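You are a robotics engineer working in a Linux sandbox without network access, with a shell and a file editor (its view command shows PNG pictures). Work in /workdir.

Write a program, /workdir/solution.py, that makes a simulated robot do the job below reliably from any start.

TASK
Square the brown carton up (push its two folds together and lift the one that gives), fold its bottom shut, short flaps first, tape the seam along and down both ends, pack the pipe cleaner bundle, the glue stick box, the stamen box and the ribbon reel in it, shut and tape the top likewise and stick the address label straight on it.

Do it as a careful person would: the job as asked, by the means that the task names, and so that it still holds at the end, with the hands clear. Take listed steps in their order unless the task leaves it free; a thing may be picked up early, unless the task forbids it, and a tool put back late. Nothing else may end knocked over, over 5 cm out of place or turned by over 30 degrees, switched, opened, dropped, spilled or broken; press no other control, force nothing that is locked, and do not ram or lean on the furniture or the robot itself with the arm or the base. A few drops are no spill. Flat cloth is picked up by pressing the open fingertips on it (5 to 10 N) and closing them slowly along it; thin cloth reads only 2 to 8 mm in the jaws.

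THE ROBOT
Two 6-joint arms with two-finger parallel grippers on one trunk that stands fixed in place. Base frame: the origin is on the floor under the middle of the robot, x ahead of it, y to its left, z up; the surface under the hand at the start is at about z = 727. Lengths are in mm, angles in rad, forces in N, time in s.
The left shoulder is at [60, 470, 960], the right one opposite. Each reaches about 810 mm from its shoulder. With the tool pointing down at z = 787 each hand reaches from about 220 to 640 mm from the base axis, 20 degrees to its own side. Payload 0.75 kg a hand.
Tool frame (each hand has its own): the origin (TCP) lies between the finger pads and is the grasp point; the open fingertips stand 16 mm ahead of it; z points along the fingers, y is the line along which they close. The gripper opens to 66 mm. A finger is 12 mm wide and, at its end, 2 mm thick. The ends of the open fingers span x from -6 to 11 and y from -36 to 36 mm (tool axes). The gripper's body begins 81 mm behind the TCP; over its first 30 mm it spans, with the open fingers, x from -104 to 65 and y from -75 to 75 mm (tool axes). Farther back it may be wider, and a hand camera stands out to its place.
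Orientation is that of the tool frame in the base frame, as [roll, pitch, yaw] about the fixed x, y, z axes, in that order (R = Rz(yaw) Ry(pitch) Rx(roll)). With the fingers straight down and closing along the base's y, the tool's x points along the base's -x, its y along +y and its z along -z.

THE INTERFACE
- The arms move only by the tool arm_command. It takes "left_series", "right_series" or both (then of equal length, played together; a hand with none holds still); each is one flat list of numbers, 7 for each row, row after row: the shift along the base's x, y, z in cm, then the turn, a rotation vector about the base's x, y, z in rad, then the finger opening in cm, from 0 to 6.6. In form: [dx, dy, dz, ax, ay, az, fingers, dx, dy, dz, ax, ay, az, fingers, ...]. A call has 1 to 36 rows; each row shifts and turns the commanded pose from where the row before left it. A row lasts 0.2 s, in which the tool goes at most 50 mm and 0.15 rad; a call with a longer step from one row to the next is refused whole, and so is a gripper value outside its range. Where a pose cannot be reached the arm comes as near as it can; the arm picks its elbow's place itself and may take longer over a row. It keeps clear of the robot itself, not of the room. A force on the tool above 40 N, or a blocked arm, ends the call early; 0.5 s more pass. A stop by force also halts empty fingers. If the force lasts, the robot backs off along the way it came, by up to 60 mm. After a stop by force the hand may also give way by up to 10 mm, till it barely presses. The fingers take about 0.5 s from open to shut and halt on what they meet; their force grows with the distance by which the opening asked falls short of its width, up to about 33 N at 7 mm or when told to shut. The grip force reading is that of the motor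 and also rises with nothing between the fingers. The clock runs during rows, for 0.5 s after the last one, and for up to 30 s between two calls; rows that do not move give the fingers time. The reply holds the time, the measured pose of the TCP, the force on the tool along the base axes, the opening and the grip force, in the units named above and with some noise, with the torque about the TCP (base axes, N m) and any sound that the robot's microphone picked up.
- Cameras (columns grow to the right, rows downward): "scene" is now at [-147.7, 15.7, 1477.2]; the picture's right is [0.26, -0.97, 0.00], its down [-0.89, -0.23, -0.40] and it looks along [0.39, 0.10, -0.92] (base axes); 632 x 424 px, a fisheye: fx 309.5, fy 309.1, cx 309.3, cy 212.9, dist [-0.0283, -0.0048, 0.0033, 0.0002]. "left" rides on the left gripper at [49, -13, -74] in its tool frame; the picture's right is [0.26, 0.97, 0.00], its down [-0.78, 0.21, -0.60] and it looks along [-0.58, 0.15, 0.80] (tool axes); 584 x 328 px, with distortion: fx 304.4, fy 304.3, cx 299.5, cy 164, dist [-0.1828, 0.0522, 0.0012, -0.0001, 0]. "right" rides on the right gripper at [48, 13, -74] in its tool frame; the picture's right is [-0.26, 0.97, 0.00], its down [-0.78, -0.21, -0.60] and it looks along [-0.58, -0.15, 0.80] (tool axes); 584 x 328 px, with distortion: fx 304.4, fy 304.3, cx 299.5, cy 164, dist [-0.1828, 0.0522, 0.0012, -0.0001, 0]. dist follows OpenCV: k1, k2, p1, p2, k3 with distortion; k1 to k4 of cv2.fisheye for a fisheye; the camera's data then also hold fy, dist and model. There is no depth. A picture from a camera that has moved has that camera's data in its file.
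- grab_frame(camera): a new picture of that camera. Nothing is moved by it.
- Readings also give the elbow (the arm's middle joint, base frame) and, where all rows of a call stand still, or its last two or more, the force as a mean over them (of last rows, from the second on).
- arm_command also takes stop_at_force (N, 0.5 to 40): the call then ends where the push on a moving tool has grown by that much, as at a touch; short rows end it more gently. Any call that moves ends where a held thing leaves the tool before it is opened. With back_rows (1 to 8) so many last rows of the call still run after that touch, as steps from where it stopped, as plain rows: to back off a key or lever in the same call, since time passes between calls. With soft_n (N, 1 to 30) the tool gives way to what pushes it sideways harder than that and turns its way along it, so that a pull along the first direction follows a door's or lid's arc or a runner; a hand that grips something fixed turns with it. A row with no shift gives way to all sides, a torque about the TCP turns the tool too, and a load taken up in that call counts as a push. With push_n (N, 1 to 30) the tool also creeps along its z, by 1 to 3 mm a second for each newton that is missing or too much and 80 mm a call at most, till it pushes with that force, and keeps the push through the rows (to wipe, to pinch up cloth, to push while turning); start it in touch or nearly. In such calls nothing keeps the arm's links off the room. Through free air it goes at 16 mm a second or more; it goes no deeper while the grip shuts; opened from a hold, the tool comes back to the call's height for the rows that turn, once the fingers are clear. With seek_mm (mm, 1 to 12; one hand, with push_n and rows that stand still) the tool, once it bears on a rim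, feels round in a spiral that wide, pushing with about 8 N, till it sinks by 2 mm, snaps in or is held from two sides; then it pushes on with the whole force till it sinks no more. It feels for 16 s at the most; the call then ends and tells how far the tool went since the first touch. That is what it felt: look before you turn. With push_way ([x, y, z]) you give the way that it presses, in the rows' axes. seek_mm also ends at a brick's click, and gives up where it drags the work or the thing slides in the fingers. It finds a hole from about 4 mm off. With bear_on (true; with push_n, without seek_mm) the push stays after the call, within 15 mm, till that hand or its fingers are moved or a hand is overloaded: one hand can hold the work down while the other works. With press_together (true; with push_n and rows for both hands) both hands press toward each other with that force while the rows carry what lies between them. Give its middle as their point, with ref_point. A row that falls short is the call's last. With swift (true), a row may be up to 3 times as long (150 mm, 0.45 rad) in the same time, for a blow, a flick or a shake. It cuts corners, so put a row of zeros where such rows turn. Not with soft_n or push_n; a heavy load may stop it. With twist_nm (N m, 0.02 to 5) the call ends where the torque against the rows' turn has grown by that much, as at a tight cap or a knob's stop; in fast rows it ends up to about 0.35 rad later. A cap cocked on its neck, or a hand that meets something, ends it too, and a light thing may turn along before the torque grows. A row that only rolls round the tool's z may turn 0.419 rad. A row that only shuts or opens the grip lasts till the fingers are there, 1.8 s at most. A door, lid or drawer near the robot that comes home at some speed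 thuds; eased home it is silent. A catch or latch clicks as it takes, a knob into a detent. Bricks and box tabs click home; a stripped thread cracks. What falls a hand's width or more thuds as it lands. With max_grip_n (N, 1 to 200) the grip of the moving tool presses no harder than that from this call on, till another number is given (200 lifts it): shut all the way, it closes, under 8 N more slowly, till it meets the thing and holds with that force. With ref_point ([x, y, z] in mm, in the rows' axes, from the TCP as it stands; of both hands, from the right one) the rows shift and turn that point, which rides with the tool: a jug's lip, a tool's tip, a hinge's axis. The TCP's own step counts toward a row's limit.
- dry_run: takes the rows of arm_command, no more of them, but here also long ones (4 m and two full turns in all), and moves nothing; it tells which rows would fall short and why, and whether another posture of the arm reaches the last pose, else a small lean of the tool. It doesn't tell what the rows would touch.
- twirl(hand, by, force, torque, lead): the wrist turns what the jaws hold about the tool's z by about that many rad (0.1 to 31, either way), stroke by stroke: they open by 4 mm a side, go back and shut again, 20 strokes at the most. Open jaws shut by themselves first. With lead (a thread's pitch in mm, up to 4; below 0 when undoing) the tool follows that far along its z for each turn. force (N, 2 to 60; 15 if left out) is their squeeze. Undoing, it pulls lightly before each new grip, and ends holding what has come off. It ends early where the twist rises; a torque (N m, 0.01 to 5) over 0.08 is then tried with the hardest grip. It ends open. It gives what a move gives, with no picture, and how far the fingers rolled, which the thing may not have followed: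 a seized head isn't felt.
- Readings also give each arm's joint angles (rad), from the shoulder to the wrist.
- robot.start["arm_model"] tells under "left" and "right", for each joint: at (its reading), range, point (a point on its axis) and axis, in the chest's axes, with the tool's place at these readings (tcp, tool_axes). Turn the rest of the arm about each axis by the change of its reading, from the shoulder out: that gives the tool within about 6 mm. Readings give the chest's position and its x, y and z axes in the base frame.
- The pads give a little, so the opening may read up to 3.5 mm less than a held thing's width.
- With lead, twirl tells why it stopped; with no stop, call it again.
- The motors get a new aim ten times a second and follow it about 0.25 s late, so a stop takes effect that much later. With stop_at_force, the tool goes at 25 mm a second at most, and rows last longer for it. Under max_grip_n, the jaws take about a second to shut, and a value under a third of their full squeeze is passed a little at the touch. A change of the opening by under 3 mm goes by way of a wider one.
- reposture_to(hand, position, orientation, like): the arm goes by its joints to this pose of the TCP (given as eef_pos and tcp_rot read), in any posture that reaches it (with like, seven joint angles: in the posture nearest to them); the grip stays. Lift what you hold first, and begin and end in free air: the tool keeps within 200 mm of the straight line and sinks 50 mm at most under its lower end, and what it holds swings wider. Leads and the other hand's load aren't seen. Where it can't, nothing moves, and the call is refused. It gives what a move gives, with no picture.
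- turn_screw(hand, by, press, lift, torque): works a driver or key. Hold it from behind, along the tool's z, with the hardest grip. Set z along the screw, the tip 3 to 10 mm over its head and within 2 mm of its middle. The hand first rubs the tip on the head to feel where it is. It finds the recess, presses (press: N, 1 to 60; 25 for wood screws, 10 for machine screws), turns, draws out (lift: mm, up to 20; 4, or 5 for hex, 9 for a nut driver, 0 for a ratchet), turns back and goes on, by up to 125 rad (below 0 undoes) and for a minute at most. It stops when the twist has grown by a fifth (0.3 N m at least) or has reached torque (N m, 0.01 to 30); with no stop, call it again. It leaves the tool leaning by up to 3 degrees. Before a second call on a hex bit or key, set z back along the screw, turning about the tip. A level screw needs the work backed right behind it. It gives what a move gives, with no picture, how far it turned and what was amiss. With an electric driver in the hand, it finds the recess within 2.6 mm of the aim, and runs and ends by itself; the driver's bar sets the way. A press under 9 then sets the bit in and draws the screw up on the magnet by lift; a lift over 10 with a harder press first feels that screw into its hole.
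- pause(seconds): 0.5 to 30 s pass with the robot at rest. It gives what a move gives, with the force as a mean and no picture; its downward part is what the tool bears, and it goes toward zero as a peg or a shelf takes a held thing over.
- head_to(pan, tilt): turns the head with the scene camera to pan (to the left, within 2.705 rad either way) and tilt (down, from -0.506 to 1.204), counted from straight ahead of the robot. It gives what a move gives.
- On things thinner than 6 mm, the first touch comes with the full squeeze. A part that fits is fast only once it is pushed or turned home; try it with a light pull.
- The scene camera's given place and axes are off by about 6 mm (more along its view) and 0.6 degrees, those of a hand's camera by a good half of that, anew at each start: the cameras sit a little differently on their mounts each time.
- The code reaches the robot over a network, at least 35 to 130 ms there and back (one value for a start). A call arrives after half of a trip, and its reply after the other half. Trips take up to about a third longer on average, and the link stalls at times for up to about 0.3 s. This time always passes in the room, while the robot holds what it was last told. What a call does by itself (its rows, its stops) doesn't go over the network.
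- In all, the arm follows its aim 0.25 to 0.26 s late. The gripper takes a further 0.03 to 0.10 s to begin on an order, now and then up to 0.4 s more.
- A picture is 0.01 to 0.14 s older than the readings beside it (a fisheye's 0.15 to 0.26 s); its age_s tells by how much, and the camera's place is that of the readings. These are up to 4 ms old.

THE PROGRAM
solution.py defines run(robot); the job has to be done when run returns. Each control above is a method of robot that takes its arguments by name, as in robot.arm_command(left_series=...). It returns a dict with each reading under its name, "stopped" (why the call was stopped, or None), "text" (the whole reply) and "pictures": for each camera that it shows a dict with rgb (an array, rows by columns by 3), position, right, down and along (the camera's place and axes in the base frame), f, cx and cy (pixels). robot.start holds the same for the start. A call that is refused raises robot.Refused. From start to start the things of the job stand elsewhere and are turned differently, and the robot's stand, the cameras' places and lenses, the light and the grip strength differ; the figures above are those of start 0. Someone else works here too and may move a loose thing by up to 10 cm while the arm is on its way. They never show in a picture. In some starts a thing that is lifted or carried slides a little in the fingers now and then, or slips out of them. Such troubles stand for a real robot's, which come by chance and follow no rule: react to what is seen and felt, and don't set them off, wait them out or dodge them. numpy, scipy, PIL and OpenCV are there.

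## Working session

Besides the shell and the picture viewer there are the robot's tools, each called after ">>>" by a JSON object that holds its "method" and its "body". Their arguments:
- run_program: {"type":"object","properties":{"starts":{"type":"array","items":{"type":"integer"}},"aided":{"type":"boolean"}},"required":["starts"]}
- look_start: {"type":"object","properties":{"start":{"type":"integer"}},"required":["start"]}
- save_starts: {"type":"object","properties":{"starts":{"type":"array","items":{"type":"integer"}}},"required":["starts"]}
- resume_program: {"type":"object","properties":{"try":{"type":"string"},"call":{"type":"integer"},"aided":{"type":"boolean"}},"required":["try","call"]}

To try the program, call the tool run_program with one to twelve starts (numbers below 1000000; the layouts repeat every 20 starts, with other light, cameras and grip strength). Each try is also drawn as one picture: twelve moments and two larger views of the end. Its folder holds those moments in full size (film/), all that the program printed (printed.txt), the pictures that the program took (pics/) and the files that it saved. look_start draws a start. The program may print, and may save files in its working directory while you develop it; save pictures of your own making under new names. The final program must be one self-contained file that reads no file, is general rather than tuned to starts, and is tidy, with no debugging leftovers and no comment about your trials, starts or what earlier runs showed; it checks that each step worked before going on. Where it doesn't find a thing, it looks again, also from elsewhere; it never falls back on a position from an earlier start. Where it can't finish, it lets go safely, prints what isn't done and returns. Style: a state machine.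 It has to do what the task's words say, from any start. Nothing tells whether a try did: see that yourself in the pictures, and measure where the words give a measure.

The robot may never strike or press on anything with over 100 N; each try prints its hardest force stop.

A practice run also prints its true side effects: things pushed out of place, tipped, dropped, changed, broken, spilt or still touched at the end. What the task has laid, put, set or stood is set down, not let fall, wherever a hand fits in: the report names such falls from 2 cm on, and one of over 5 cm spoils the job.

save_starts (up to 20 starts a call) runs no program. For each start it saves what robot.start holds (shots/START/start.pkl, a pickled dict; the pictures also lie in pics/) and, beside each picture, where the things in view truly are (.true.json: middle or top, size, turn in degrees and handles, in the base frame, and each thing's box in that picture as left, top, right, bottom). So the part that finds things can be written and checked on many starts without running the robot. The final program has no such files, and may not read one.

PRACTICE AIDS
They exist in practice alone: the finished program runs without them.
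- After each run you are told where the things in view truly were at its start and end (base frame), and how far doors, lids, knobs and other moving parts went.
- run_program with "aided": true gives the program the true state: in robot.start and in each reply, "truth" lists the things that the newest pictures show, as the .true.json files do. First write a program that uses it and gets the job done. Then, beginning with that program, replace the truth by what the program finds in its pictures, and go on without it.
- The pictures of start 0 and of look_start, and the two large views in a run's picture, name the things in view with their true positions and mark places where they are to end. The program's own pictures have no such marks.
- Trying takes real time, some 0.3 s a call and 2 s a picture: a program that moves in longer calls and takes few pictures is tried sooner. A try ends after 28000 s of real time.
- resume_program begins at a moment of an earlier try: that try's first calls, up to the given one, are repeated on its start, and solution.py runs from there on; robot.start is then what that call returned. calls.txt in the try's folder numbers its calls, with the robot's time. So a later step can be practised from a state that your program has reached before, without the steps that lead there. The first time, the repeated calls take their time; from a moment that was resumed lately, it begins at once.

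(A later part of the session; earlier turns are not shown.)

```bash
cd /workdir/dev; cat src/50_fold.py
```

```text
# ---------------------------------------------------- squaring and folding

DRAG_POINT, DRAG_PIVOT = 135, 330
ASKEW = 10                       # from this yaw on, the carton cannot be rolled in the clamp


def chisel(place, hand, angle=0.0, out=0.0, up=0.0):
    """The pose that sets a shut hand's edge on its fold, raised by an angle about the crease."""
    radius = FOLD_RADIUS[hand]
    local = CREASE + (0, SIDE[hand] * (radius * cos(angle) + out), radius * sin(angle) + up)
    axes = (aim(np.clip(-80, place[2] - 100, place[2] - 75), 56 - angle / 3.8, -90) if hand == "left"
            else aim(place[2] + 90, 64, 90))
    return reach(at_height(place, MAT + CARD) + rz(place[2]) @ local, axes, 0,
                 (0, 2 * np.sign(axes[2, 1]), 16))


def dragged(place, side, shift):
    """Where the flat carton ends when a point near one of its folds is dragged."""
    along = rz(place[2])[:, 1] * side
    point = at_height(place, 0) + along * DRAG_POINT
    for _ in range(6):
        along = unit(along * DRAG_PIVOT + shift / 6)
    return at_height(point + shift - along * DRAG_POINT, heading_of(along * side) - 90)


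def squaring_room(start, end):
    """The room for dragging the flat carton, and for the left hand at its fold."""
    room = [Block(end + rz(end[2]) @ (-4, 200, 0), (20, 24), 900)]
    if norm(end - start):
        room += [Block(on_way, (126, 180), 900) for on_way in ((start + end) / 2, end)]
    return room


def both(pose_of, *steps):
    """For each hand, the poses that a function gives for the steps."""
    return {hand: [pose_of(hand, *np.atleast_1d(step)) for step in steps] for hand in HANDS}


def inward(yaw, force):
    return {hand: -SIDE[hand] * force * rz(yaw)[:, 1] for hand in HANDS}


RELAXED = inward(0, 0)


class Folder:
    """Two-handed moves on the carton."""

    def __init__(self, bench):
        self.bench, self.rig = bench, bench.rig

    def hindrance(self, place, margin=0):
        """By how many mm in all the flat carton at a place is short of reach or room."""
        outline = at_height(place, MAT) + np.insert(FLAT_CARTON, 2, 0, axis=1) @ rz(place[2]).T
        blocks = self.bench.blocks("flat carton", *ITEMS)
        beyond = max(self.rig.arms["left"].stretch(chisel(place, "left", angle)) - most
                     for angle, most in ((0, 572), (48, 588)))
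        return sum(max(0, lack) for lack in (
            margin + beyond, margin + 192 - outline[:, 0].min(),
            5 * (margin - gap(Thing("flat carton", place).footprint(count=100), blocks)),
            *(3 - gap(hand_points(chisel(place, hand, 1, 12 + margin)), blocks) for hand in HANDS)))

    def drag_pose(self, place, side, shift):
        """The right hand's pose on the flat carton for a drag; None if there is no reach or room."""
        point = at_height(place, MAT + 3 * CARD) + rz(place[2])[:, 1] * side * DRAG_POINT
        arm, blocks = self.rig.arms["right"], self.bench.blocks("flat carton", *ITEMS)
        for heading, pitch in ((40, 85), (0, 85), (90, 85), (130, 85), (70, 68)):
            pose = reach(point, aim(heading, pitch), 0)
            if all(arm.can_reach(end) and gap(arm.points(end), blocks) > 8
                   for end in (pose, shifted(pose, 1.1 * shift))):
                return pose
        return None

    def plan_drag(self, place):
        """The side and the shift of a short drag that helps most and meets few items."""
        items = [self.bench.things[name].footprint() for name in ITEMS]

        def cost(drag):
            end = dragged(place, *drag)
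            met = sum(gap(item, squaring_room(place, end)) < 8 for item in items)
            return 20 * self.hindrance(end, 8) + norm(drag[1]) + 3 * abs(end[2] - 5) + 120 * met

        shifts = lattice(range(-140, 141, 20), range(-60, 141, 20), (0,))
        for drag in sorted(itertools.product((1, -1), shifts[np.linalg.norm(shifts, axis=1) > 15]), key=cost):
            if self.drag_pose(place, *drag):
                return drag
        return None

    def drag(self, place, side, shift):
        pose = self.drag_pose(place, side, shift)
        self.bench.fly({"right": shifted(pose, Z * 30)})
        self.rig.lower("right", pose, 9)
        self.rig.move({"right": pose}, rows=2, push={"right": 3 * unit(shift) - 9 * Z})
        self.rig.move({"right": shifted(pose, shift * 1.1)}, step=8)
        self.rig.move({"right": shifted(pose, shift * 1.1)}, rows=2, push=RELAXED)
        self.bench.things["flat carton"].place = dragged(place, side, shift)
        self.rig.back_off("right", 50)

    def square(self, tube, nudge):
        """Push the folds together, lift the right one, and hold the creases bent well past
        square, as they spring back. nudge sets the fingers higher on the folds."""
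        rig, yaw, opened = self.rig, tube.place[2], tube.angle
        ups = {"left": nudge + 1.5 + 1.5 * (opened > 12), "right": nudge + 0.6 - 5 * (opened > 12)}

        def folds(hand, left, right, up=0, out=0):
            angle = left if hand == "left" else right
            return chisel(tube.place, hand, angle, out, ups[hand] + up * (angle > 0))

        def span():
            left, right = (arm.pose() for arm in rig.arms.values())
            return norm(left.p - right.p + 16 * (left.R - right.R)[:, 2])

        def give_up(angle, why):
            rig.move(both(folds, (0, angle), (0, opened), (0, opened, 0, 15)), step=10, push=RELAXED)
            raise Trouble(why)

        self.bench.fly({hand: shifted(folds(hand, 0, opened, 0, 12 + opened / 5), 30 * Z) for hand in HANDS},
                       "flat carton")
        wanted = {hand: folds(hand, 0, opened).p[2] for hand in HANDS}
        for _ in range(4):
            rig.move(both(folds, (0, opened, 0, 11 + opened / 8)), step=6)
            rig.move(both(folds, (0, opened, 0, 1)), step=4)
            errors = {hand: rig.arms[hand].pose().p[2] - wanted[hand] for hand in HANDS}
            if max(map(abs, errors.values())) < 1.2 + opened / 30:
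                break
            for hand in HANDS:
                ups[hand] -= 0.8 * errors[hand]
        if opened < 24:
            rig.move(both(folds, (0, opened)), rows=5, push=inward(yaw, 9))
            flat = span()
            if flat < 340:
                give_up(opened, "a finger slipped past its fold")
            rig.move(both(folds, (0, opened + 6)), step=2)
            rig.move(both(folds, (0, 30, 4)), step=6, push=inward(yaw, 7))
            if span() > flat - 3:
                give_up(15, "the carton stayed flat")
        if opened < 50:
            rig.move(both(folds, (0, 45, 6), (0, 58, 8)), step=8, push=inward(yaw, 3))
        rig.move(both(folds, (0, max(opened + 3, 70), 6)), rows=3, step=8, push=inward(yaw, 2.5))
        rig.move(both(folds, (15, 73, 4), (30, 79, 4), (40, 85, 3), (48, 90, 2)), step=10, hold=34)
        rig.move(both(folds, (44, 87, -6), (33, 80, -8), (20, 78, -8)), step=8, push=inward(yaw, 0.5))
        rig.move(both(folds, (11, 82, -8), (2.5, 88, -5)), step=8, push=RELAXED)
        rig.move({"left": [folds("left", 1, 0, 0, 20), folds("left", 12, 0, 0, 45)],
                  "right": folds("right", 0, 88, -5, 50)}, step=10)

    def stand_by(self):
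        """Both hands high beside the carton, where they don't hide it."""
        middle = self.bench.carton.middle
        self.bench.fly({hand: Pose(vec(350, middle[1] + 250 * SIDE[hand], 1000),
                                   aim(-80 * SIDE[hand], 45), OPEN) for hand in HANDS})

    def carry(self, goal, lift, rolls=(0, 0), force=8, rolling_force=8, offset=0):
        """Clamp the carton by its end walls, offset from their middles. The right hand's two
        fingertips keep it square and turn it, on the left hand's shut tip as a pivot.
        Lift it, take it to the goal, roll it and set it down."""
        rig, carton = self.rig, self.bench.carton
        first, last = carton.place[2], goal.place[2]
        high = max(carton.middle[2], goal.middle[2]) + lift

        def clamp(hand, share, roll, z, out=-1):
            yaw = first + share * (last - first)
            frame = rz(yaw) @ ry(roll)
            point = (at_height(carton.middle + share * (goal.middle - carton.middle), z)
                     + frame @ (-offset, SIDE[hand] * (HALF_LENGTH + 2 + out), 0))
            if hand == "left":
                spin = 110 * (np.mean(rolls) - roll) / max(1, np.ptp(rolls)) - np.ptp(rolls) / 7
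                axes = aim(max(yaw, 0) - 93, 38 if max(first, last) < ASKEW else 66, spin)
                return reach(point, axes, 0, (-5, 0, 16))
            pitch = np.interp(roll, (0, 90, 180), (38, 0, -18))
            return reach(point, frame @ aim(90, pitch), OPEN - offset / 3, (1 - 6 * cos(roll), 0, 16))

        start, end = (0, rolls[0], carton.middle[2]), (1, rolls[1], goal.middle[2] - 1)
        self.bench.fly({hand: shifted(clamp(hand, *start, 35), 10 * Z) for hand in HANDS})
        rig.move(both(clamp, (*start, 15), start), step=8)
        rig.move(both(clamp, start), rows=5, push=inward(first, force))
        rig.move(both(clamp, (0, rolls[0], high)), step=12)
        rig.move(both(clamp, *((share, rolls[0], high) for share in np.linspace(0, 1, 9)[1:])), step=15,
                 push=inward(last, force))
        if np.ptp(rolls):
            rig.move(both(clamp, (1, rolls[0], high)), rows=2, push=inward(last, rolling_force))
            rig.move(both(clamp, *((1, roll, high) for roll in np.linspace(*rolls, 13)[1:])), step=15)
        rig.move(both(clamp, (1, rolls[1], min(high, end[2] + 12))), step=15)
        rig.move(both(clamp, end), step=3)
        self.bench.carton = goal
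        rig.move(both(clamp, end), rows=5, push=RELAXED)
        rig.move(both(clamp, (*end, 12), (1, rolls[1], end[2] + 15, 45)), step=12)

    def fold_short_flaps(self):
        """Bend both short flaps well into the carton, as they spring back."""
        carton = self.bench.carton

        def finger(hand, angle, radius=50, off=3):
            pitch = np.interp(angle, (0, 90, 135), (15, 50, 64))
            return reach(carton.on_flap(hand, angle, radius, off),
                         carton.R @ aim(-90 * SIDE[hand], pitch, -90 * SIDE[hand]), 0)

        self.bench.fly({hand: finger(hand, 0, 50, 35) for hand in HANDS})
        for angles in ((0, 20, 40), (60, 75, 90, 105, 120, 135, 142)):
            push = {hand: force - 2 * Z * sin(angles[-1])
                    for hand, force in inward(carton.place[2], 2 * cos(angles[-1])).items()}
            self.rig.move(both(finger, *angles), step=8, hold=angles[-1] // 100 * 10, push=push)
        self.rig.move(both(finger, *range(120, 0, -20), (0, 80, 30)), step=15, push=RELAXED)
        carton.flaps.update(left=70, right=70)

    def on_long_flap(self, hand, angle, radius=55, off=4, y=0, pitch=42):
        """A shut hand's tip on its long flap: the near one for the left hand."""
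        carton, side = self.bench.carton, SIDE[hand]
        return reach(carton.on_flap(LONG_FLAP[hand], angle, radius, off, y * side),
                     carton.R @ aim(10 - 90 * side, pitch, -90 * side), 0)

    def fold_long_flaps(self):
        """Hold the short flaps down and roll each long flap over them by its end."""
        rig, carton = self.rig, self.bench.carton
        first = {hand: np.clip(carton.flaps[LONG_FLAP[hand]], -30, 0) for hand in HANDS}

        def jaws(hand, angle, grip, y=70):
            side = SIDE[hand]
            return reach(carton.on_flap(LONG_FLAP[hand], angle, 60, 0, y * side),
                         carton.R @ ry(side * angle) @ aim(-90 * side, 12, 180), grip)

        def span(y, z):
            axes = carton.R @ aim(90, 67, -76)
            return reach(carton.at(13, y, z), axes, OPEN, (0, 35 * np.sign(axes[2, 1]), 16))

        def roll(hand, *angles, **options):
            rig.move({hand: [jaws(hand, angle, 0) for angle in angles]}, step=9, **options)

        def take(hand):
            rig.move({hand: jaws(hand, first[hand], OPEN)}, step=20)
            rig.move({hand: jaws(hand, first[hand], 0)}, hold=4, max_grip_n=200)
            if not 1 < rig.width(hand) < 9:
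                raise Trouble(f"the {LONG_FLAP[hand]} flap is not between the fingers")

        self.bench.fly({"left": jaws("left", first["left"], OPEN, 140), "right": span(0, 135)})
        take("left")
        rig.move({"right": span(50, 115)}, trim=True)
        rig.move({"right": [span(50, 32), span(44, -6)]}, step=12, push={"right": -2 * Z})
        roll("left", 0, 20, 40, push={"left": -Z})
        rig.move({"right": [span(44, 45), span(30, 100), span(-60, 140)]}, step=25, push=RELAXED)
        roll("left", 60, 78)
        roll("left", 60, 38, push=RELAXED)
        self.bench.fly({"right": jaws("right", first["right"], OPEN, 145)})
        take("right")
        roll("right", 0, 20, 40, 60, 78, push={"right": -Z})
        roll("right", 60, 38, push=RELAXED)
        rig.move(both(jaws, (38, 20)), hold=2)
        rig.move(both(jaws, (38, 20, 140)))
        carton.flaps.update(near=38, far=38, left=85, right=85)

    def crease_long_flaps(self):
        """Press both long flaps flat."""
        self.bench.fly({hand: self.on_long_flap(hand, 10, 95, y=40) for hand in HANDS})
        self.rig.move(both(self.on_long_flap, (15, 60)), step=20)
        self.rig.move(both(self.on_long_flap, 30, 45, 60, 75, 90), step=8, hold=12,
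                      push=dict.fromkeys(HANDS, -5 * Z))
        self.rig.move(both(self.on_long_flap, 75, 60, 45, 30, (15, 95)), step=12, push=RELAXED)
        self.bench.carton.flaps.update(near=44, far=44)

    def spread_long_flaps(self):
        """Bend both long flaps outward, to let a hand in between them. One hand keeps
        the carton from sliding while the other one pushes."""
        rig, out = self.rig, self.bench.carton.R[:, 0]

        def inside(hand, angle, radius=55, off=-4):
            return self.on_long_flap(hand, angle, radius, off, 45 * SIDE[hand], 60)

        def bend(hand):
            for angles in ((0, -20, -40), (-60, -80, -100)):
                rig.move({hand: [inside(hand, angle) for angle in angles]}, step=8,
                         push={hand: 4 * (Z * sin(angles[-1]) - SIDE[hand] * out * cos(angles[-1]))})

        self.bench.fly({hand: inside(hand, 12, 105) for hand in HANDS})
        rig.move({"left": inside("left", 15, 60), "right": inside("right", 0, 12, -18)}, step=15)
        rig.move({"right": inside("right", 0, 12, -6)}, step=6, push={"right": 2 * out})
        bend("left")
        rig.move({"right": [inside("right", 0, 12, -18), inside("right", 15, 60)]}, step=15, push={"right": ZERO})
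        bend("right")
        rig.move(both(inside, -80, -60, -40, (-15, 105)), step=12, push=RELAXED)
        self.bench.carton.flaps.update(near=-48, far=-48)
```

```bash
cd /workdir/dev; cat src/80_job.py
```

```text
# ------------------------------------------------------------------ the job

FOLDING_YAW, TAPING_YAW = 3, 44
# Poses (x, y, z, heading, pitch, roll) that show the table to the hands' cameras in many postures.
CALIBRATION_VIEWS = {
    "left": [(280, 100, 880, -105, 35, 0), (400, 100, 880, -60, 75, 90), (280, -20, 1000, -30, 35, 180),
             (280, 100, 940, -60, 90, 0), (460, 40, 940, -105, 15, -135), (460, 100, 940, -90, 15, 135),
             (280, 40, 1000, -105, 55, -135), (340, -20, 880, -30, 35, 0)],
    "right": [(460, -360, 880, 105, 75, -45), (340, -300, 880, 90, 90, 45), (280, -300, 1000, 60, 55, 90),
              (400, -420, 940, 90, 15, 135), (460, -420, 880, 30, 35, 180), (460, -300, 940, 90, 15, -135),
              (340, -420, 1000, 60, 35, 180), (460, -300, 880, 30, 90, 90)]}
MOST_FAILURES, MOST_STEPS = 5, 120


class Job:
    """The state machine. Each state is a method that gives the name of the next one.
    After a failure it goes on with self.state, which a state may set for that case."""

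    def __init__(self, robot):
        self.rig = Rig(robot)
        self.bench = Bench(self.rig)
        self.handler, self.folder = Handler(self.bench), Folder(self.bench)
        self.taper, self.labeller = Taper(self.bench), Labeller(self.bench)
        self.state = "survey"
        self.done, self.failures = Counter(), Counter()
        self.loose = list(ITEMS)
        self.to_do = ["square the carton up", "shut and tape its bottom", "pack the items",
                      "shut and tape its top", "stick the label on straight"]

    def run(self):
        for _ in range(MOST_STEPS):
            state = self.state
            if self.attempt(state, lambda: setattr(self, "state", getattr(self, state)())):
                self.done[state] += 1
            else:
                self.failures[state] += 1
                self.let_go()
            if self.state is None or self.failures[state] >= MOST_FAILURES:
                break
        self.attempt("park", self.bench.park)
        print("Not done: " + "; ".join(self.to_do) if self.to_do else "The job is done.")

    def attempt(self, name, action, *arguments):
        try:
            action(*arguments)
        except (Trouble, self.rig.robot.Refused) as trouble:
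            print(f"{name}: {trouble}")
            return False
        return True

    def let_go(self):
        """Stop pressing, put back what the hands hold, and draw them away."""
        self.attempt("let go", lambda: self.rig.move({hand: arm.goal for hand, arm in self.rig.arms.items()},
                                                     rows=4, push=RELAXED))
        for hand in HANDS:
            self.attempt("let go", self.free_hand, hand)

    def free_hand(self, hand):
        arm = self.rig.arms[hand]
        if not arm.loaded or self.rig.width(hand) < 12:
            self.rig.release(hand, 6)
        elif arm.weight < 1:
            self.handler.put_back(hand)
        else:
            self.taper.put_back()
        self.rig.back_off(hand, 50)

    def work_place(self, yaw):
        return vec(360, np.clip(self.bench.things["mat"].place[1] + 30, -200, -155), yaw)

    def survey(self):
        """Look at the table from many postures, to learn where the hands truly are."""
        rig, bench = self.rig, self.bench
        bench.turn_head(*HEAD_POSES[0])
        scene = bench.look_for("mat", "flat carton")
        for name in ("label", *ITEMS):
            bench.spot(name, [scene])
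        shots = [Shot("scene", scene, None)]
        for views in zip(*CALIBRATION_VIEWS.values()):
            rig.travel({hand: Pose(vec(*view[:3]), aim(*view[3:]), OPEN)
                        for hand, view in zip(HANDS, views)}, hold=1)
            shots += [Shot(hand, rig.picture(hand), rig.arms[hand].readings) for hand in HANDS]
        if min(calibrate(rig, shots, list(bench.things.values())).values()) < 120:
            raise Trouble("the cameras do not agree on the table")
        bench.look_for("tape gun", "label")
        self.taper.home = self.taper.see_gun()
        return "make_room"

    def clear(self, camera, zones=()):
        """Move one item that is in the zones, or that no hand could pick up beside the
        open carton. False if none was moved."""
        opened = Carton(self.work_place(FOLDING_YAW), False, {"near": -50, "far": -50})
        work = [Block(self.work_place(yaw), (HALF_WIDTH + 8, HALF_LENGTH + 8), 900)
                for yaw in np.linspace(FOLDING_YAW, TAPING_YAW, 3)]

        def handy(item):
            return gap(item.footprint(), work) > 8 and any(self.handler.grasps(item, opened.blocks(14)))

        return any(self.handler.shift(item.name, camera, zones, handy)
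                   for item in map(self.bench.things.get, self.loose)
                   if gap(item.footprint(), zones) < 8 or not handy(item))

    def make_room(self):
        """Drag the flat carton to where both hands reach its folds."""
        camera = self.bench.look_for(*ITEMS)
        place = self.bench.see_flat(camera)
        if self.done["make_room"] > 14:
            return "square"
        drag = self.folder.plan_drag(place) if self.folder.hindrance(place) else None
        if self.clear(camera, squaring_room(place, dragged(place, *drag) if drag else place)):
            return "make_room"
        if drag:
            self.folder.drag(place, *drag)
            return "make_room"
        return "square"

    def square(self):
        bench = self.bench
        flat = bench.carton is None
        self.state = "make_room" if flat else "check_square"
        tube = Tube(bench.things["flat carton"].place, 2) if flat else bench.carton
        self.folder.square(tube, (0, 1, -1, 2, -2)[self.failures["square"]])
        bench.things.pop("flat carton", None)
        bench.carton = Tube(tube.place, 90)
        return "check_square"

    def check_square(self):
        self.folder.stand_by()
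        self.bench.see_tube()
        return "square" if self.bench.carton.angle < (75 if self.done["square"] < 3 else 68) else "stand_up"

    def see_carton(self, swing=0):
        self.folder.stand_by()
        return self.bench.see_carton(swing)

    def place_carton(self, yaw=FOLDING_YAW, play=(30, 30, 12)):
        """Look at the carton, and set it on the work place if it is too far off."""
        self.see_carton(swing=16)
        carton = self.bench.carton
        goal = Carton(self.work_place(yaw), carton.stilts, carton.flaps)
        if (abs(goal.place - carton.place) > play).any():
            self.folder.carry(goal, 8, force=8 if carton.stilts else 10)
            self.see_carton(swing=8)

    def stand_up(self):
        """Stand the squared carton up at the work place, its bottom on top. It is held
        lightly as it turns, or it would fold flat again."""
        if self.clear(self.bench.look_for(*ITEMS)):
            return "stand_up"
        self.folder.stand_by()
        self.bench.see_tube()
        place = self.work_place(FOLDING_YAW)
        if self.bench.carton.place[2] >= ASKEW:
            self.folder.carry(Tube(place - 75 * Y, 90), 32, (90, 90), offset=28)
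            return "check_square"
        self.folder.carry(Carton(place, True), 55, (90, 180), rolling_force=6, offset=28)
        return "check_standing"

    def check_standing(self):
        try:
            self.see_carton()
        except Trouble:
            self.bench.carton = Tube(self.work_place(FOLDING_YAW) - 75 * Y, 90)
            self.state = "check_square"
            raise
        self.to_do.pop(0)
        return "fold_short_flaps"

    def fold_short_flaps(self):
        self.place_carton()
        self.folder.fold_short_flaps()
        return "fold_long_flaps"

    def fold_long_flaps(self):
        self.place_carton()
        self.folder.fold_long_flaps()
        return "crease_long_flaps"

    def crease_long_flaps(self):
        self.see_carton(swing=16)
        self.folder.crease_long_flaps()
        return "turn_for_taping"

    def turn_for_taping(self):
        self.place_carton(TAPING_YAW, (16, 16, 5))
        return "fetch_gun"

    def fetch_gun(self):
        if self.failures["fetch_gun"] or "tape gun" not in self.bench.things:
            self.bench.look_for("tape gun")
        self.taper.fetch()
        return "tape"

    def tape(self):
        self.state = "check_gun"
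        self.bench.see_carton(swing=8)
        self.taper.tape()
        return "return_gun"

    def return_gun(self):
        self.state = "check_gun"
        self.taper.put_back()
        return "check_gun"

    def check_gun(self):
        """The gun has to lie where it was found. If not, it is slid back there."""
        if self.failures["check_gun"] >= MOST_FAILURES - 2:
            return "check_tape"
        if self.failures["check_gun"] or "tape gun" not in self.bench.things:
            self.bench.look_for("tape gun")
        gun, home = self.taper.see_gun(), self.taper.home
        if norm(gun.p - home.p + (gun.R - home.R) @ GUN_MIDDLE) > 32 or abs(wrap(gun.yaw - home.yaw)) > 18:
            self.taper.slide(gun)
            raise Trouble("the tape gun was not in its place")
        return "check_tape"

    def check_tape(self):
        """The tape has to lie along the whole seam and keep the flaps shut."""
        self.folder.stand_by()
        if not self.bench.see_taped():
            self.state = "turn_for_taping"
            raise Trouble("the tape does not cover the seam")
        self.to_do.pop(0)
        return "turn_over" if self.bench.carton.stilts else "stick_label"

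    def turn_over(self):
        self.place_carton(play=(30, 30, ASKEW - FOLDING_YAW))
        if self.bench.carton.place[2] >= ASKEW:
            raise Trouble("the carton stands askew")
        self.folder.carry(Carton(self.work_place(FOLDING_YAW), False), 55, (180, 0))
        return "spread_flaps"

    def spread_flaps(self):
        self.place_carton()
        if max(self.bench.carton.flaps[name] for name in LONG_FLAP.values()) < -38 + 4 * self.done["spread_flaps"]:
            return "pack"
        self.folder.spread_long_flaps()
        return "spread_flaps"

    def pack(self):
        """Pack the next item, or have the left hand bring it within the right one's reach."""
        camera = self.bench.look_for(*self.loose)
        self.bench.see_carton()
        for _ in self.loose:
            name = self.loose[0]
            grasp = next(self.handler.packing_grasps(self.bench.things[name]), None)
            if grasp:
                self.state = "check_packed"
                self.handler.pack(name, grasp)
                return "check_packed"
            if self.handler.shift(name, camera, (), lambda item: any(self.handler.packing_grasps(item, 6))):
                return "pack"
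            self.loose.append(self.loose.pop(0))
        raise Trouble("cannot get any item within the right hand's reach")

    def check_packed(self):
        if not self.handler.see_packed(self.loose[:1]):
            self.state = "pack"
            raise Trouble(f"the {self.loose[0]} is not in the carton")
        self.loose.pop(0)
        if self.loose:
            return "pack"
        self.to_do.pop(0)
        return "fold_short_flaps"

    def stick_label(self):
        self.bench.look_for("label")
        self.bench.see_carton()
        self.labeller.peel()
        self.state = "check_label"
        self.labeller.stick()
        return "check_label"

    def check_label(self):
        self.bench.park()
        self.state = "stick_label"
        if self.labeller.see_label() < 10:
            self.to_do.pop(0)
        return None


def run(robot):
    Job(robot).run()
```

```bash
cd /workdir/dev; cat src/10_base.py src/20_rig.py
```

```text
"""Set up, tape, pack, shut and label a carton with two arms.

The job is a state machine (class Job). Every state looks before it acts and
checks its result; one that fails is tried again a few times. Lengths are in
mm and forces in N. Joint angles are in rad, all other angles in degrees.
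"""
import copy
import itertools
import math
from collections import Counter, namedtuple

import cv2
import numpy as np
from scipy.optimize import least_squares
from scipy.spatial.transform import Rotation


class Trouble(Exception):
    """A step did not work."""


class OutOfReach(Trouble):
    """An arm cannot take a pose."""


class Stopped(Trouble):
    """The robot ended a move early."""


# ---------------------------------------------------------------- geometry

X, Y, Z = np.eye(3)
ZERO = np.zeros(3)
Pose = namedtuple("Pose", "p R grip", defaults=(None,))


def vec(*values):
    return np.array(values, float)


def norm(v):
    return float(np.linalg.norm(v))


def unit(v):
    return np.asarray(v, float) / norm(v)


def sin(degrees):
    return math.sin(math.radians(degrees))


def cos(degrees):
    return math.cos(math.radians(degrees))


def rx(a):
    return np.array([[1, 0, 0], [0, cos(a), -sin(a)], [0, sin(a), cos(a)]])


def ry(a):
    return np.array([[cos(a), 0, sin(a)], [0, 1, 0], [-sin(a), 0, cos(a)]])


def rz(a):
    return np.array([[cos(a), -sin(a), 0], [sin(a), cos(a), 0], [0, 0, 1]])


def rotvec(matrix):
    return Rotation.from_matrix(matrix).as_rotvec()


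def rotmat(vector):
    return cv2.Rodrigues(np.array(vector, float))[0]


def orthogonal(columns):
    u, _, v = np.linalg.svd(np.array(columns, float).T)
    return u @ v


def heading_of(v):
    return math.degrees(math.atan2(v[1], v[0]))


def wrap(angle, period=360):
    return (angle + period / 2) % period - period / 2


def at_height(point, z):
    return vec(point[0], point[1], z)


def lattice(*ranges):
    return np.array(list(itertools.product(*ranges)), float)


def aim(heading, pitch, roll=0):
    """Tool axes for fingers that point to a heading, by pitch below level.
    With no roll the hand's camera is underneath and the jaws close sideways."""
    return rz(heading) @ ry(pitch + 90) @ rz(roll)


def reach(point, axes, grip=None, part=(0, 0, 16)):
    """The pose that brings a part of the hand, by default its tip, to a point."""
    return Pose(np.asarray(point, float) - axes @ part, axes, grip)


def carried(pose, start, end):
    """A pose that rides along with a body from one place to another."""
    turn = end.R @ start.R.T
    return Pose(end.p + turn @ (pose.p - start.p), turn @ pose.R, pose.grip)


def shifted(pose, shift, grip=None):
    return Pose(pose.p + shift, pose.R, pose.grip if grip is None else grip)


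# -------------------------------------------------------------------- arms

HANDS = ("left", "right")
SIDE = {"left": 1, "right": -1}
OPEN = 66
UPPER_ARM, FOREARM, HAND, CRANK = 305.94, 300.0, 199.8, 11.247
LONGEST = 593                    # from shoulder to wrist, with the elbow still bent enough
JOINT_RANGE = np.array([[-3.054, 3.054], [-1.815, 1.262], [0.035, 3.106],
                        [-3.054, 3.054], [-1.833, 2.199], [-3.054, 3.054]])
JOINT_STIFFNESS = vec(43, 265, 227, 78, 37, 10.4) * 1000
JOINT_FRICTION = vec(2.5, 3.7, 6, 3, 4.3, 2.7) / 1000
FRICTION_PER_SAG = vec(0, 0.52, 0.2, 0.2, 0, 0.3)
SAG_PER_LEVER = np.array([[0, 0, 0, 0], [11.6, 13, 0.6, 0], [0, 6, 2, 0],
                          [0, 0, 8, 0], [0, 0, 6.5, 0], [0, 0, 0, -3]]) / 1000
HAND_BODY = np.vstack([lattice((-26, 23), range(-75, 76, 30), (-80, -105)),
                       lattice((65,), (-22, 22), (-72, -110)),
                       lattice((-101,), (-21, 21), (-96,)), lattice((-111,), (-21, 21), (-117, -135)),
                       lattice((-25, 25), (-28, 28), (-200,))])
FINGER = np.vstack([lattice((-5, 11), (-1, 4), (17,)), lattice((-10, 20), (1, 17), (-20,)),
                    lattice((-15, 29), (3, 27), (-50,)), lattice((-5, 29), (4, 28), (-75,))])
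NOTHING = np.zeros((0, 3))


def hand_points(pose, cargo=NOTHING):
    """Points on the outside of a hand, and of what it holds."""
    finger = FINGER + Y * (OPEN if pose.grip is None else pose.grip) / 2
    finger = np.linspace(finger[:-4], finger[4:], 4).reshape(-1, 3)
    return pose.p + np.vstack([finger, finger * (1, -1, 1), HAND_BODY, cargo]) @ pose.R.T


class Arm:
    """One arm's kinematics and calibration, and what it was last told."""

    def __init__(self, name, shoulder):
        side = SIDE[name]
        self.name = name
        self.shoulder = shoulder
        self.signs = vec(-side, 1, 1, -side, 1, -side)
        self.offset = np.zeros(6)        # true joint angles less their readings
        self.mount = None                # the hand camera's pose in the tool frame
        self.readings = np.zeros(6)
        self.drive = np.zeros(6)         # the way each joint last turned, -1 to 1
        self.command, self.goal = None, Pose(ZERO, np.eye(3), OPEN)
        self.trims = 0
        self.push = ZERO
        self.carry()

    def carry(self, cargo=NOTHING, weight=0.0, middle=ZERO, tip=(0, 0, 16)):
        """Set the load: its outline, weight and middle, and the point of it that presses."""
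        self.cargo, self.weight, self.middle, self.tip = cargo, weight, middle, vec(*tip)

    @property
    def loaded(self):
        return len(self.cargo) > 0

    def chain(self, joints):
        """Joint axes, a point on each of them, and the tool's axes."""
        q = np.degrees(joints * self.signs)
        base = rz(q[0])
        elbow = self.shoulder + base @ ry(q[1] + CRANK) @ Z * UPPER_ARM
        fore = base @ ry(q[1] + q[2] - 90)
        wrist = elbow + fore[:, 0] * FOREARM
        hand = fore @ rx(q[3]) @ ry(q[4])
        axes = np.array([Z, base[:, 1], base[:, 1], fore[:, 0], hand[:, 1], hand[:, 0]])
        points = np.array([self.shoulder, self.shoulder, elbow, wrist, wrist, wrist])
        return axes * self.signs[:, None], points, hand @ rx(q[5]) @ ry(90)

    def forward(self, joints):
        _, points, tool = self.chain(joints)
        return Pose(points[-1] + tool[:, 2] * HAND, tool)

    def stretch(self, pose):
        return norm(pose.p - pose.R[:, 2] * HAND - self.shoulder)

    def inverse(self, pose, near=None, bend=1):
        """Joint angles for a pose: nearest to near, else with the wrist bent forward (1) or back."""
        wrist = pose.p - pose.R[:, 2] * HAND - self.shoulder
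        span = norm(wrist)
        if not 100 < span < UPPER_ARM + FOREARM - 1:
            raise OutOfReach(f"the {self.name} arm does not reach {pose.p.round()}")
        rise = math.acos((UPPER_ARM**2 + span**2 - FOREARM**2) / (2 * UPPER_ARM * span))
        crook = math.acos((UPPER_ARM**2 + FOREARM**2 - span**2) / (2 * UPPER_ARM * FOREARM))
        swing = heading_of(wrist)
        lift = math.degrees(math.acos(wrist[2] / span) - rise) - CRANK
        elbow = 180 - math.degrees(crook) + CRANK
        m = (rz(swing) @ ry(lift + elbow - 90)).T @ pose.R @ ry(-90)
        ways = [self.signs * [*np.radians([swing, lift, elbow]),
                              math.atan2(s * m[1, 0], -s * m[2, 0]),
                              s * math.acos(np.clip(m[0, 0], -1, 1)),
                              math.atan2(s * m[0, 1], s * m[0, 2])] for s in (bend, -bend)]
        return ways[0] if near is None else min(ways, key=lambda q: abs(q - near).max())

    def slack(self, joints):
        read = joints - self.offset
        return min((read - JOINT_RANGE[:, 0]).min(), (JOINT_RANGE[:, 1] - read).min())

    def can_reach(self, *poses, stretch=LONGEST):
        return all(110 < self.stretch(pose) < stretch and self.slack(self.inverse(pose)) > 0.06
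                   for pose in poses)

    def pose(self):
        return self.forward(self.readings + self.offset)

    def lead(self, joints, drive, push):
        """How far the soft joints have to be told beyond the angles wanted, to
        make up for their sag and friction and for the load, and to push."""
        axes, points, tool = self.chain(joints)
        links = np.array([(points[2] - points[0]) / UPPER_ARM,
                          (points[3] - points[2]) / FOREARM, tool[:, 2], tool[:, 0]])
        levers = np.outer(axes[:, 1], links[:, 0]) - np.outer(axes[:, 0], links[:, 1])
        sag = (levers * SAG_PER_LEVER).sum(1)
        friction = JOINT_FRICTION + abs(sag) * FRICTION_PER_SAG
        tcp = points[-1] + tool[:, 2] * HAND
        torque = (np.cross(axes, tcp + tool @ self.tip - points) @ push
                  + np.cross(axes, tcp + tool @ self.middle - points) @ Z * self.weight)
        return 0.85 * friction * drive - sag + torque / JOINT_STIFFNESS

    def resync(self):
        """Work out from the readings what the arm is being told."""
        self.push, self.trims, self.goal = ZERO, 0, self.pose()._replace(grip=self.goal.grip)
        self.command = self.forward(self.readings + self.lead(self.readings, self.drive, ZERO))

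    def trim(self):
        """After a move through free air, learn from what is left of the way."""
        gain = max(0.3, 0.9 / (1 + self.trims))
        now = self.pose()
        self.trims += 1
        self.command = Pose(self.command.p + gain * (now.p - self.goal.p),
                            rotmat(gain * rotvec(now.R @ self.goal.R.T)) @ self.command.R)

    def row(self, pose, joints, before, push):
        """The row of arm_command that takes the hand one step on, to a true pose."""
        self.drive = np.clip(self.drive + (joints - before) / 0.004, -1, 1)
        told = self.forward(joints - self.offset + self.lead(joints, self.drive, push))
        shift, turn = told.p - self.command.p, rotvec(told.R @ self.command.R.T)
        shift *= 49 / max(49, norm(shift))
        turn *= 0.148 / max(0.148, norm(turn))
        self.command = Pose(self.command.p + shift, rotmat(turn) @ self.command.R)
        self.goal, self.push = pose, push
        return [float(v) for v in (*shift / 10, *turn, min(pose.grip / 10, 6.6))]

    def points(self, pose):
        """Points on the hand, on what it holds and under the forearm."""
        axes, joints, _ = self.chain(self.inverse(pose))
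        forearm = np.linspace(joints[2], joints[3], 8)[2:, None] + np.outer((-28, 28), axes[1]) - 28 * Z
        return np.vstack([hand_points(pose, self.cargo), *forearm])

    def lowest(self, pose):
        return hand_points(pose, self.cargo)[:, 2].min()

    def leaned(self, pose):
        """A pose, leant by up to 12 degrees about its tip if it is at the edge of reach."""
        tip = pose.p + 16 * pose.R[:, 2]
        for _ in range(52):
            if self.stretch(pose) < LONGEST:
                break
            turn = rotmat(0.004 * unit(np.cross(pose.R[:, 2], tip - self.shoulder)))
            pose = reach(tip, turn @ pose.R, pose.grip)
        return pose

    def raised(self, pose, level):
        """A pose lifted till the hand is above a level, and drawn in if that is out of reach."""
        pose = shifted(pose, Z * max(0, level - self.lowest(pose)))
        while self.stretch(pose) > LONGEST:
            wrist = pose.p - pose.R[:, 2] * HAND
            pose = shifted(pose, 4 * unit(at_height(self.shoulder + 240 * X - wrist, 0)))
        return pose

    def swing(self, start, target, count, bend):
        """Poses to a target with the wrist's joints turning evenly and the wrist on a
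        straight line, raised where the hand would dip under its two ends."""
        first, last = self.inverse(start, self.readings), self.inverse(target, bend=bend)
        poses = []
        for share in np.linspace(0, 1, count + 1)[1:]:
            ends = ((1 - share, start), (share, target))
            axes = self.forward(first + share * (last - first)).R
            wrist = sum(k * (end.p - end.R[:, 2] * HAND) for k, end in ends)
            joints = self.inverse(Pose(wrist + axes[:, 2] * HAND, axes))
            joints[3:] = (first + share * (last - first))[3:]
            floor = sum(k * self.lowest(end) for k, end in ends) - 3
            while (self.lowest(pose := self.forward(joints)._replace(grip=target.grip)) < floor
                   and joints[1] > -1.5):
                joints[1] -= 0.01
            poses.append(pose)
        return poses
# ----------------------------------------------------------------- cameras

# Colours as log(red / green), log(blue / green) and log(green / the table's green).
PALETTE = [("brown", 0.2, -0.32, 0.0), ("brown", 0.2, -0.28, -0.7), ("orange", 0.42, -0.78, -0.2),
           ("slate", -0.22, 0.21, -0.4), ("blue", -0.42, 0.34, -0.2), ("blue", -0.8, 0.42, -0.2),
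           ("pale", -0.2, 0.16, 0.35), ("lilac", 0.11, 0.24, 0.1), ("pink", 0.27, 0.11, 0.1),
           ("red", 0.8, 0.1, -0.7), ("white", 0.0, 0.0, 0.5), ("dark", -0.04, 0.04, -0.6),
           ("green", -0.3, -0.15, -0.3)]


class Camera:
    """A picture with the place and the lens of the camera that took it."""

    def __init__(self, picture):
        self.p = vec(*picture["position"])
        self.R = orthogonal([picture["right"], picture["down"], picture["along"]])
        self.given = Pose(self.p, self.R)
        self.focal = vec(picture["f"], picture["fy"])
        self.centre = vec(picture["cx"], picture["cy"])
        self.lens = vec(*picture["dist"])
        self.fisheye = picture["model"] == "fisheye"
        self.rgb = np.asarray(picture["rgb"], np.float32)
        self.clear = np.ones(self.rgb.shape[:2], np.float32)   # 0 where the robot is in the way
        smooth = cv2.GaussianBlur(self.rgb, (0, 0), 0.7)
        self.slopes = np.dstack(np.gradient(smooth[..., ::2], axis=(1, 0)))
        logs = np.log(smooth + 8)
        tint = np.dstack([logs[..., 0] - logs[..., 1], logs[..., 2] - logs[..., 1], logs[..., 1]])
        brown = (abs(tint[..., 0] - 0.2) < 0.13) & (abs(tint[..., 1] + 0.32) < 0.14)
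        usual = np.median(tint[brown], axis=0) if brown.mean() > 0.03 else vec(0.2, -0.32, 4.9)
        self.tint = (tint - usual + PALETTE[0][1:]).astype(np.float32)
        self.classes = np.argmin([((self.tint - entry[1:]) ** 2) @ (1, 1, 0.03)
                                  for entry in PALETTE], axis=0)

    def colour(self, names):
        """1 where the picture has one of these colours, else 0."""
        return np.float32([entry[0] in names.split() for entry in PALETTE])[self.classes] * self.clear

    def placed(self, position, axes):
        other = copy.copy(self)
        other.p, other.R = position, axes
        return other

    def project(self, points):
        v = (np.asarray(points, float) - self.p) @ self.R
        k = self.lens
        if self.fisheye:
            r = np.hypot(v[..., 0], v[..., 1]) + 1e-9
            t = np.arctan2(r, v[..., 2])
            flat = v[..., :2] * (t * np.polyval([*k[::-1], 1], t * t) / r)[..., None]
        else:
            depth = np.maximum(v[..., 2], 0.3 * np.hypot(v[..., 0], v[..., 1]) + 1e-9)
            x, y = v[..., 0] / depth, v[..., 1] / depth
            r2 = x * x + y * y
            scale = 1 + r2 * (k[0] + r2 * (k[1] + r2 * k[4]))
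            flat = np.stack([x * scale + 2 * k[2] * x * y + k[3] * (r2 + 2 * x * x),
                             y * scale + 2 * k[3] * x * y + k[2] * (r2 + 2 * y * y)], -1)
        return flat * self.focal + self.centre

    def hide(self, corners):
        """Mark what a convex body covers in the picture."""
        points = np.linspace(corners[:, None], corners[None], 7).reshape(-1, 3)
        v = (points - self.p) @ self.R
        points = points[v[:, 2] > 0.45 * np.hypot(v[:, 0], v[:, 1])]
        if len(points):
            hull = cv2.convexHull(self.project(points).astype(np.int32))
            cv2.fillConvexPoly(self.clear, hull, 0)
            cv2.polylines(self.clear, [hull], True, 0, 3 if self.fisheye else 21)


def sample(image, pixels):
    """The image's values at any array of pixel positions; zero outside it."""
    pixels = np.asarray(pixels, np.float32)
    count = pixels[..., 0].size
    grid = np.resize(pixels, (count // 1024 + 1, min(count, 1024), 2))
    values = cv2.remap(image, grid, None, cv2.INTER_LINEAR)
    return values.reshape(-1, *image.shape[2:])[:count].reshape(*pixels.shape[:-1],
                                                                *image.shape[2:])


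# ------------------------------------------------------------------- robot

PLATFORM = lattice((-100, 176), (-610, 610), (770, 828))          # the slab that the arms stand on
BALL = np.array([unit(v) for v in itertools.product((-1, 0, 1), repeat=3) if sum(map(abs, v)) % 2])


class Rig:
    """The robot, moved by where its hands truly are."""

    def __init__(self, robot):
        self.robot = robot
        self.reply = robot.start
        self.heard = []
        self.scene_shift, self.scene_turn = ZERO, np.eye(3)
        chest = vec(*self.reply["chest position"]).round()
        self.arms = {hand: Arm(hand, chest + (60, 470 * SIDE[hand], 0)) for hand in HANDS}
        self.take(self.reply)
        for hand, arm in self.arms.items():
            arm.resync()
            camera = Camera(robot.start["pictures"][hand])
            arm.mount = Pose((camera.p - arm.goal.p) @ arm.goal.R, arm.goal.R.T @ camera.R)

    def take(self, reply):
        self.reply = reply
        for hand, arm in self.arms.items():
            arm.readings = np.delete(vec(*reply[hand + "_joint angles"]), 2)
        for line in reply.get("text", "").splitlines():
            if line.startswith("heard:"):
                self.heard += line[6:].replace(",", " ").split()

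    def width(self, hand):
        return self.reply[hand + "_grip_width"]

    def miss(self, hand):
        """From where a hand's tip was sent to where it is."""
        arm = self.arms[hand]
        now = arm.pose()
        return now.p - arm.goal.p + (now.R - arm.goal.R) @ arm.tip

    def move(self, paths, step=35, turn=0.11, rows=1, hold=0, push=None, trim=False, **options):
        """Lead hands through poses on straight lines, by step mm and turn rad a row
        at most. push gives the force that a hand builds up on the way."""
        paths = {hand: [way] if isinstance(way, Pose) else way for hand, way in paths.items()}
        steps = self._steps(self._divide(paths, step, turn, rows), push or {}, hold)
        for start in range(0, max(map(len, steps.values())), 36):
            series = {hand + "_series": [v for s in some[start:start + 36]
                                         for v in self.arms[hand].row(*s)]
                      for hand, some in steps.items()}
            self.take(self.robot.arm_command(**series, **options))
            if self.reply["stopped"] or "out of reach" in self.reply["text"]:
                self._halt(paths, self.reply["stopped"] or "an arm fell short of a pose")
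        if trim:
            if max(norm(self.miss(hand)) for hand in paths) > 45:
                self._halt(paths, "a hand did not get to where it was sent")
            for hand in paths:
                self.arms[hand].trim()

    def _halt(self, hands, why):
        for hand in hands:
            self.arms[hand].resync()
        raise Stopped(why)

    def _steps(self, plans, push, hold):
        """For each hand and row the pose, the joints' angles after and before it, and the
        push. Rows are put in where a joint would have to turn too fast."""
        joints = {}
        for hand, plan in plans.items():
            arm = self.arms[hand]
            way = joints[hand] = [arm.inverse(arm.goal, arm.readings)]
            for pose in plan:
                way.append(arm.inverse(pose, way[-1]))
                if arm.slack(way[-1]) < min(0.02, arm.slack(way[0])) or abs(way[-1] - way[-2]).max() > math.pi:
                    raise OutOfReach(f"the {hand} arm would run into a joint's stop")
        counts = 1 + abs(np.diff(np.hstack(list(joints.values())), axis=0)).max(1) // 0.24
        steps = {hand: [] for hand in plans}
        for hand, plan in plans.items():
            before, way = self.arms[hand].push, joints[hand]
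            forces = np.linspace(before, push.get(hand, before), len(way))[1:]
            for pose, first, last, force, count in zip(plan, way, way[1:], forces, counts):
                between = np.linspace(first, last, int(count) + 1)
                steps[hand] += [(pose, b, a, force) for a, b in zip(between, between[1:])]
            steps[hand] += [(plan[-1], way[-1], way[-1], forces[-1])] * hold
        return steps

    def _divide(self, paths, step, turn, rows):
        """One pose a row for each hand, all hands passing their n-th pose together."""
        plans = {hand: [self.arms[hand].goal] for hand in paths}
        for n in range(max(map(len, paths.values()))):
            legs = {hand: (plans[hand][-1], way[min(n, len(way) - 1)])
                    for hand, way in paths.items()}
            count = math.ceil(max(max(rows, norm(b.p - a.p) / step, norm(rotvec(b.R @ a.R.T)) / turn)
                                  for a, b in legs.values()))
            for hand, (a, b) in legs.items():
                grip = a.grip if b.grip is None else b.grip
                about = rotvec(b.R @ a.R.T)
                plans[hand] += [Pose(a.p + k * (b.p - a.p), rotmat(k * about) @ a.R, grip)
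                                for k in np.linspace(0, 1, count + 1)[1:]]
        return {hand: list(map(self.arms[hand].leaned, plan[1:])) for hand, plan in plans.items()}

    def travel(self, targets, bend=1, pace=0.125, **options):
        """Bring hands to other postures through free air."""
        arms = {hand: self.arms[hand] for hand in targets}
        count = 1
        for hand, arm in arms.items():
            way = [arm.goal] + arm.swing(arm.goal, targets[hand], 8, bend)
            for a, b in zip(way, way[1:]):
                count = max(count, 8 * norm(rotvec(b.R @ a.R.T)) / pace,
                            8 * norm(b.p - a.p) / (330 * pace))
            change = arm.inverse(targets[hand], bend=bend) - arm.readings
            count = max(count, abs(change).max() / (1.5 * pace))
        self.move({hand: arm.swing(arm.goal, targets[hand], math.ceil(count), bend)
                   for hand, arm in arms.items()}, step=48, turn=0.145, trim=True, **options)

    def lower(self, hand, pose, force=0):
        """Bring a hand down on something, slowly at the end, and press on it."""
        self.move({hand: shifted(pose, Z * 10)}, step=16)
        self.move({hand: pose}, rows=4 + round(force / 3), push={hand: -force * Z})

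    def release(self, hand, by):
        """Stop pressing, and open the jaws a little."""
        arm = self.arms[hand]
        arm.carry()
        self.move({hand: arm.goal._replace(grip=min(OPEN, self.width(hand) + by))}, hold=3,
                  push={hand: ZERO})

    def back_off(self, hand, distance):
        goal = self.arms[hand].goal
        self.move({hand: shifted(goal, -distance * goal.R[:, 2])}, step=20, push={hand: ZERO})

    def locate(self, name, camera, readings=None):
        """The camera put where it truly was when its arm had these readings."""
        if name == "scene":
            return camera.placed(camera.given.p + self.scene_shift, self.scene_turn @ camera.given.R)
        arm = self.arms[name]
        tool = arm.forward((arm.readings if readings is None else readings) + arm.offset)
        return camera.placed(tool.p + tool.R @ arm.mount.p, tool.R @ arm.mount.R)

    def picture(self, name):
        """A new picture, with the camera where it truly is and the robot masked out."""
        camera = self.locate(name, Camera(self.robot.grab_frame(camera=name)["pictures"][name]))
        for y in np.linspace(-0.9, 0.9, 10):
            camera.hide(PLATFORM * (1, 0.1, 1) + Y * y * PLATFORM[-1, 1])
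        for hand, arm in self.arms.items():
            tool = arm.pose()
            for side in (1, -1):
                finger = (FINGER + Y * self.width(hand) / 2) * (1, side, 1)
                camera.hide(tool.p + finger @ tool.R.T)
            if hand != name:
                camera.hide(tool.p + HAND_BODY @ tool.R.T)
                joints = arm.chain(arm.readings + arm.offset)[1]
                for ends in (joints[1:3], joints[2:4]):
                    camera.hide((ends[:, None] + 42 * BALL).reshape(-1, 3))
        return camera
```

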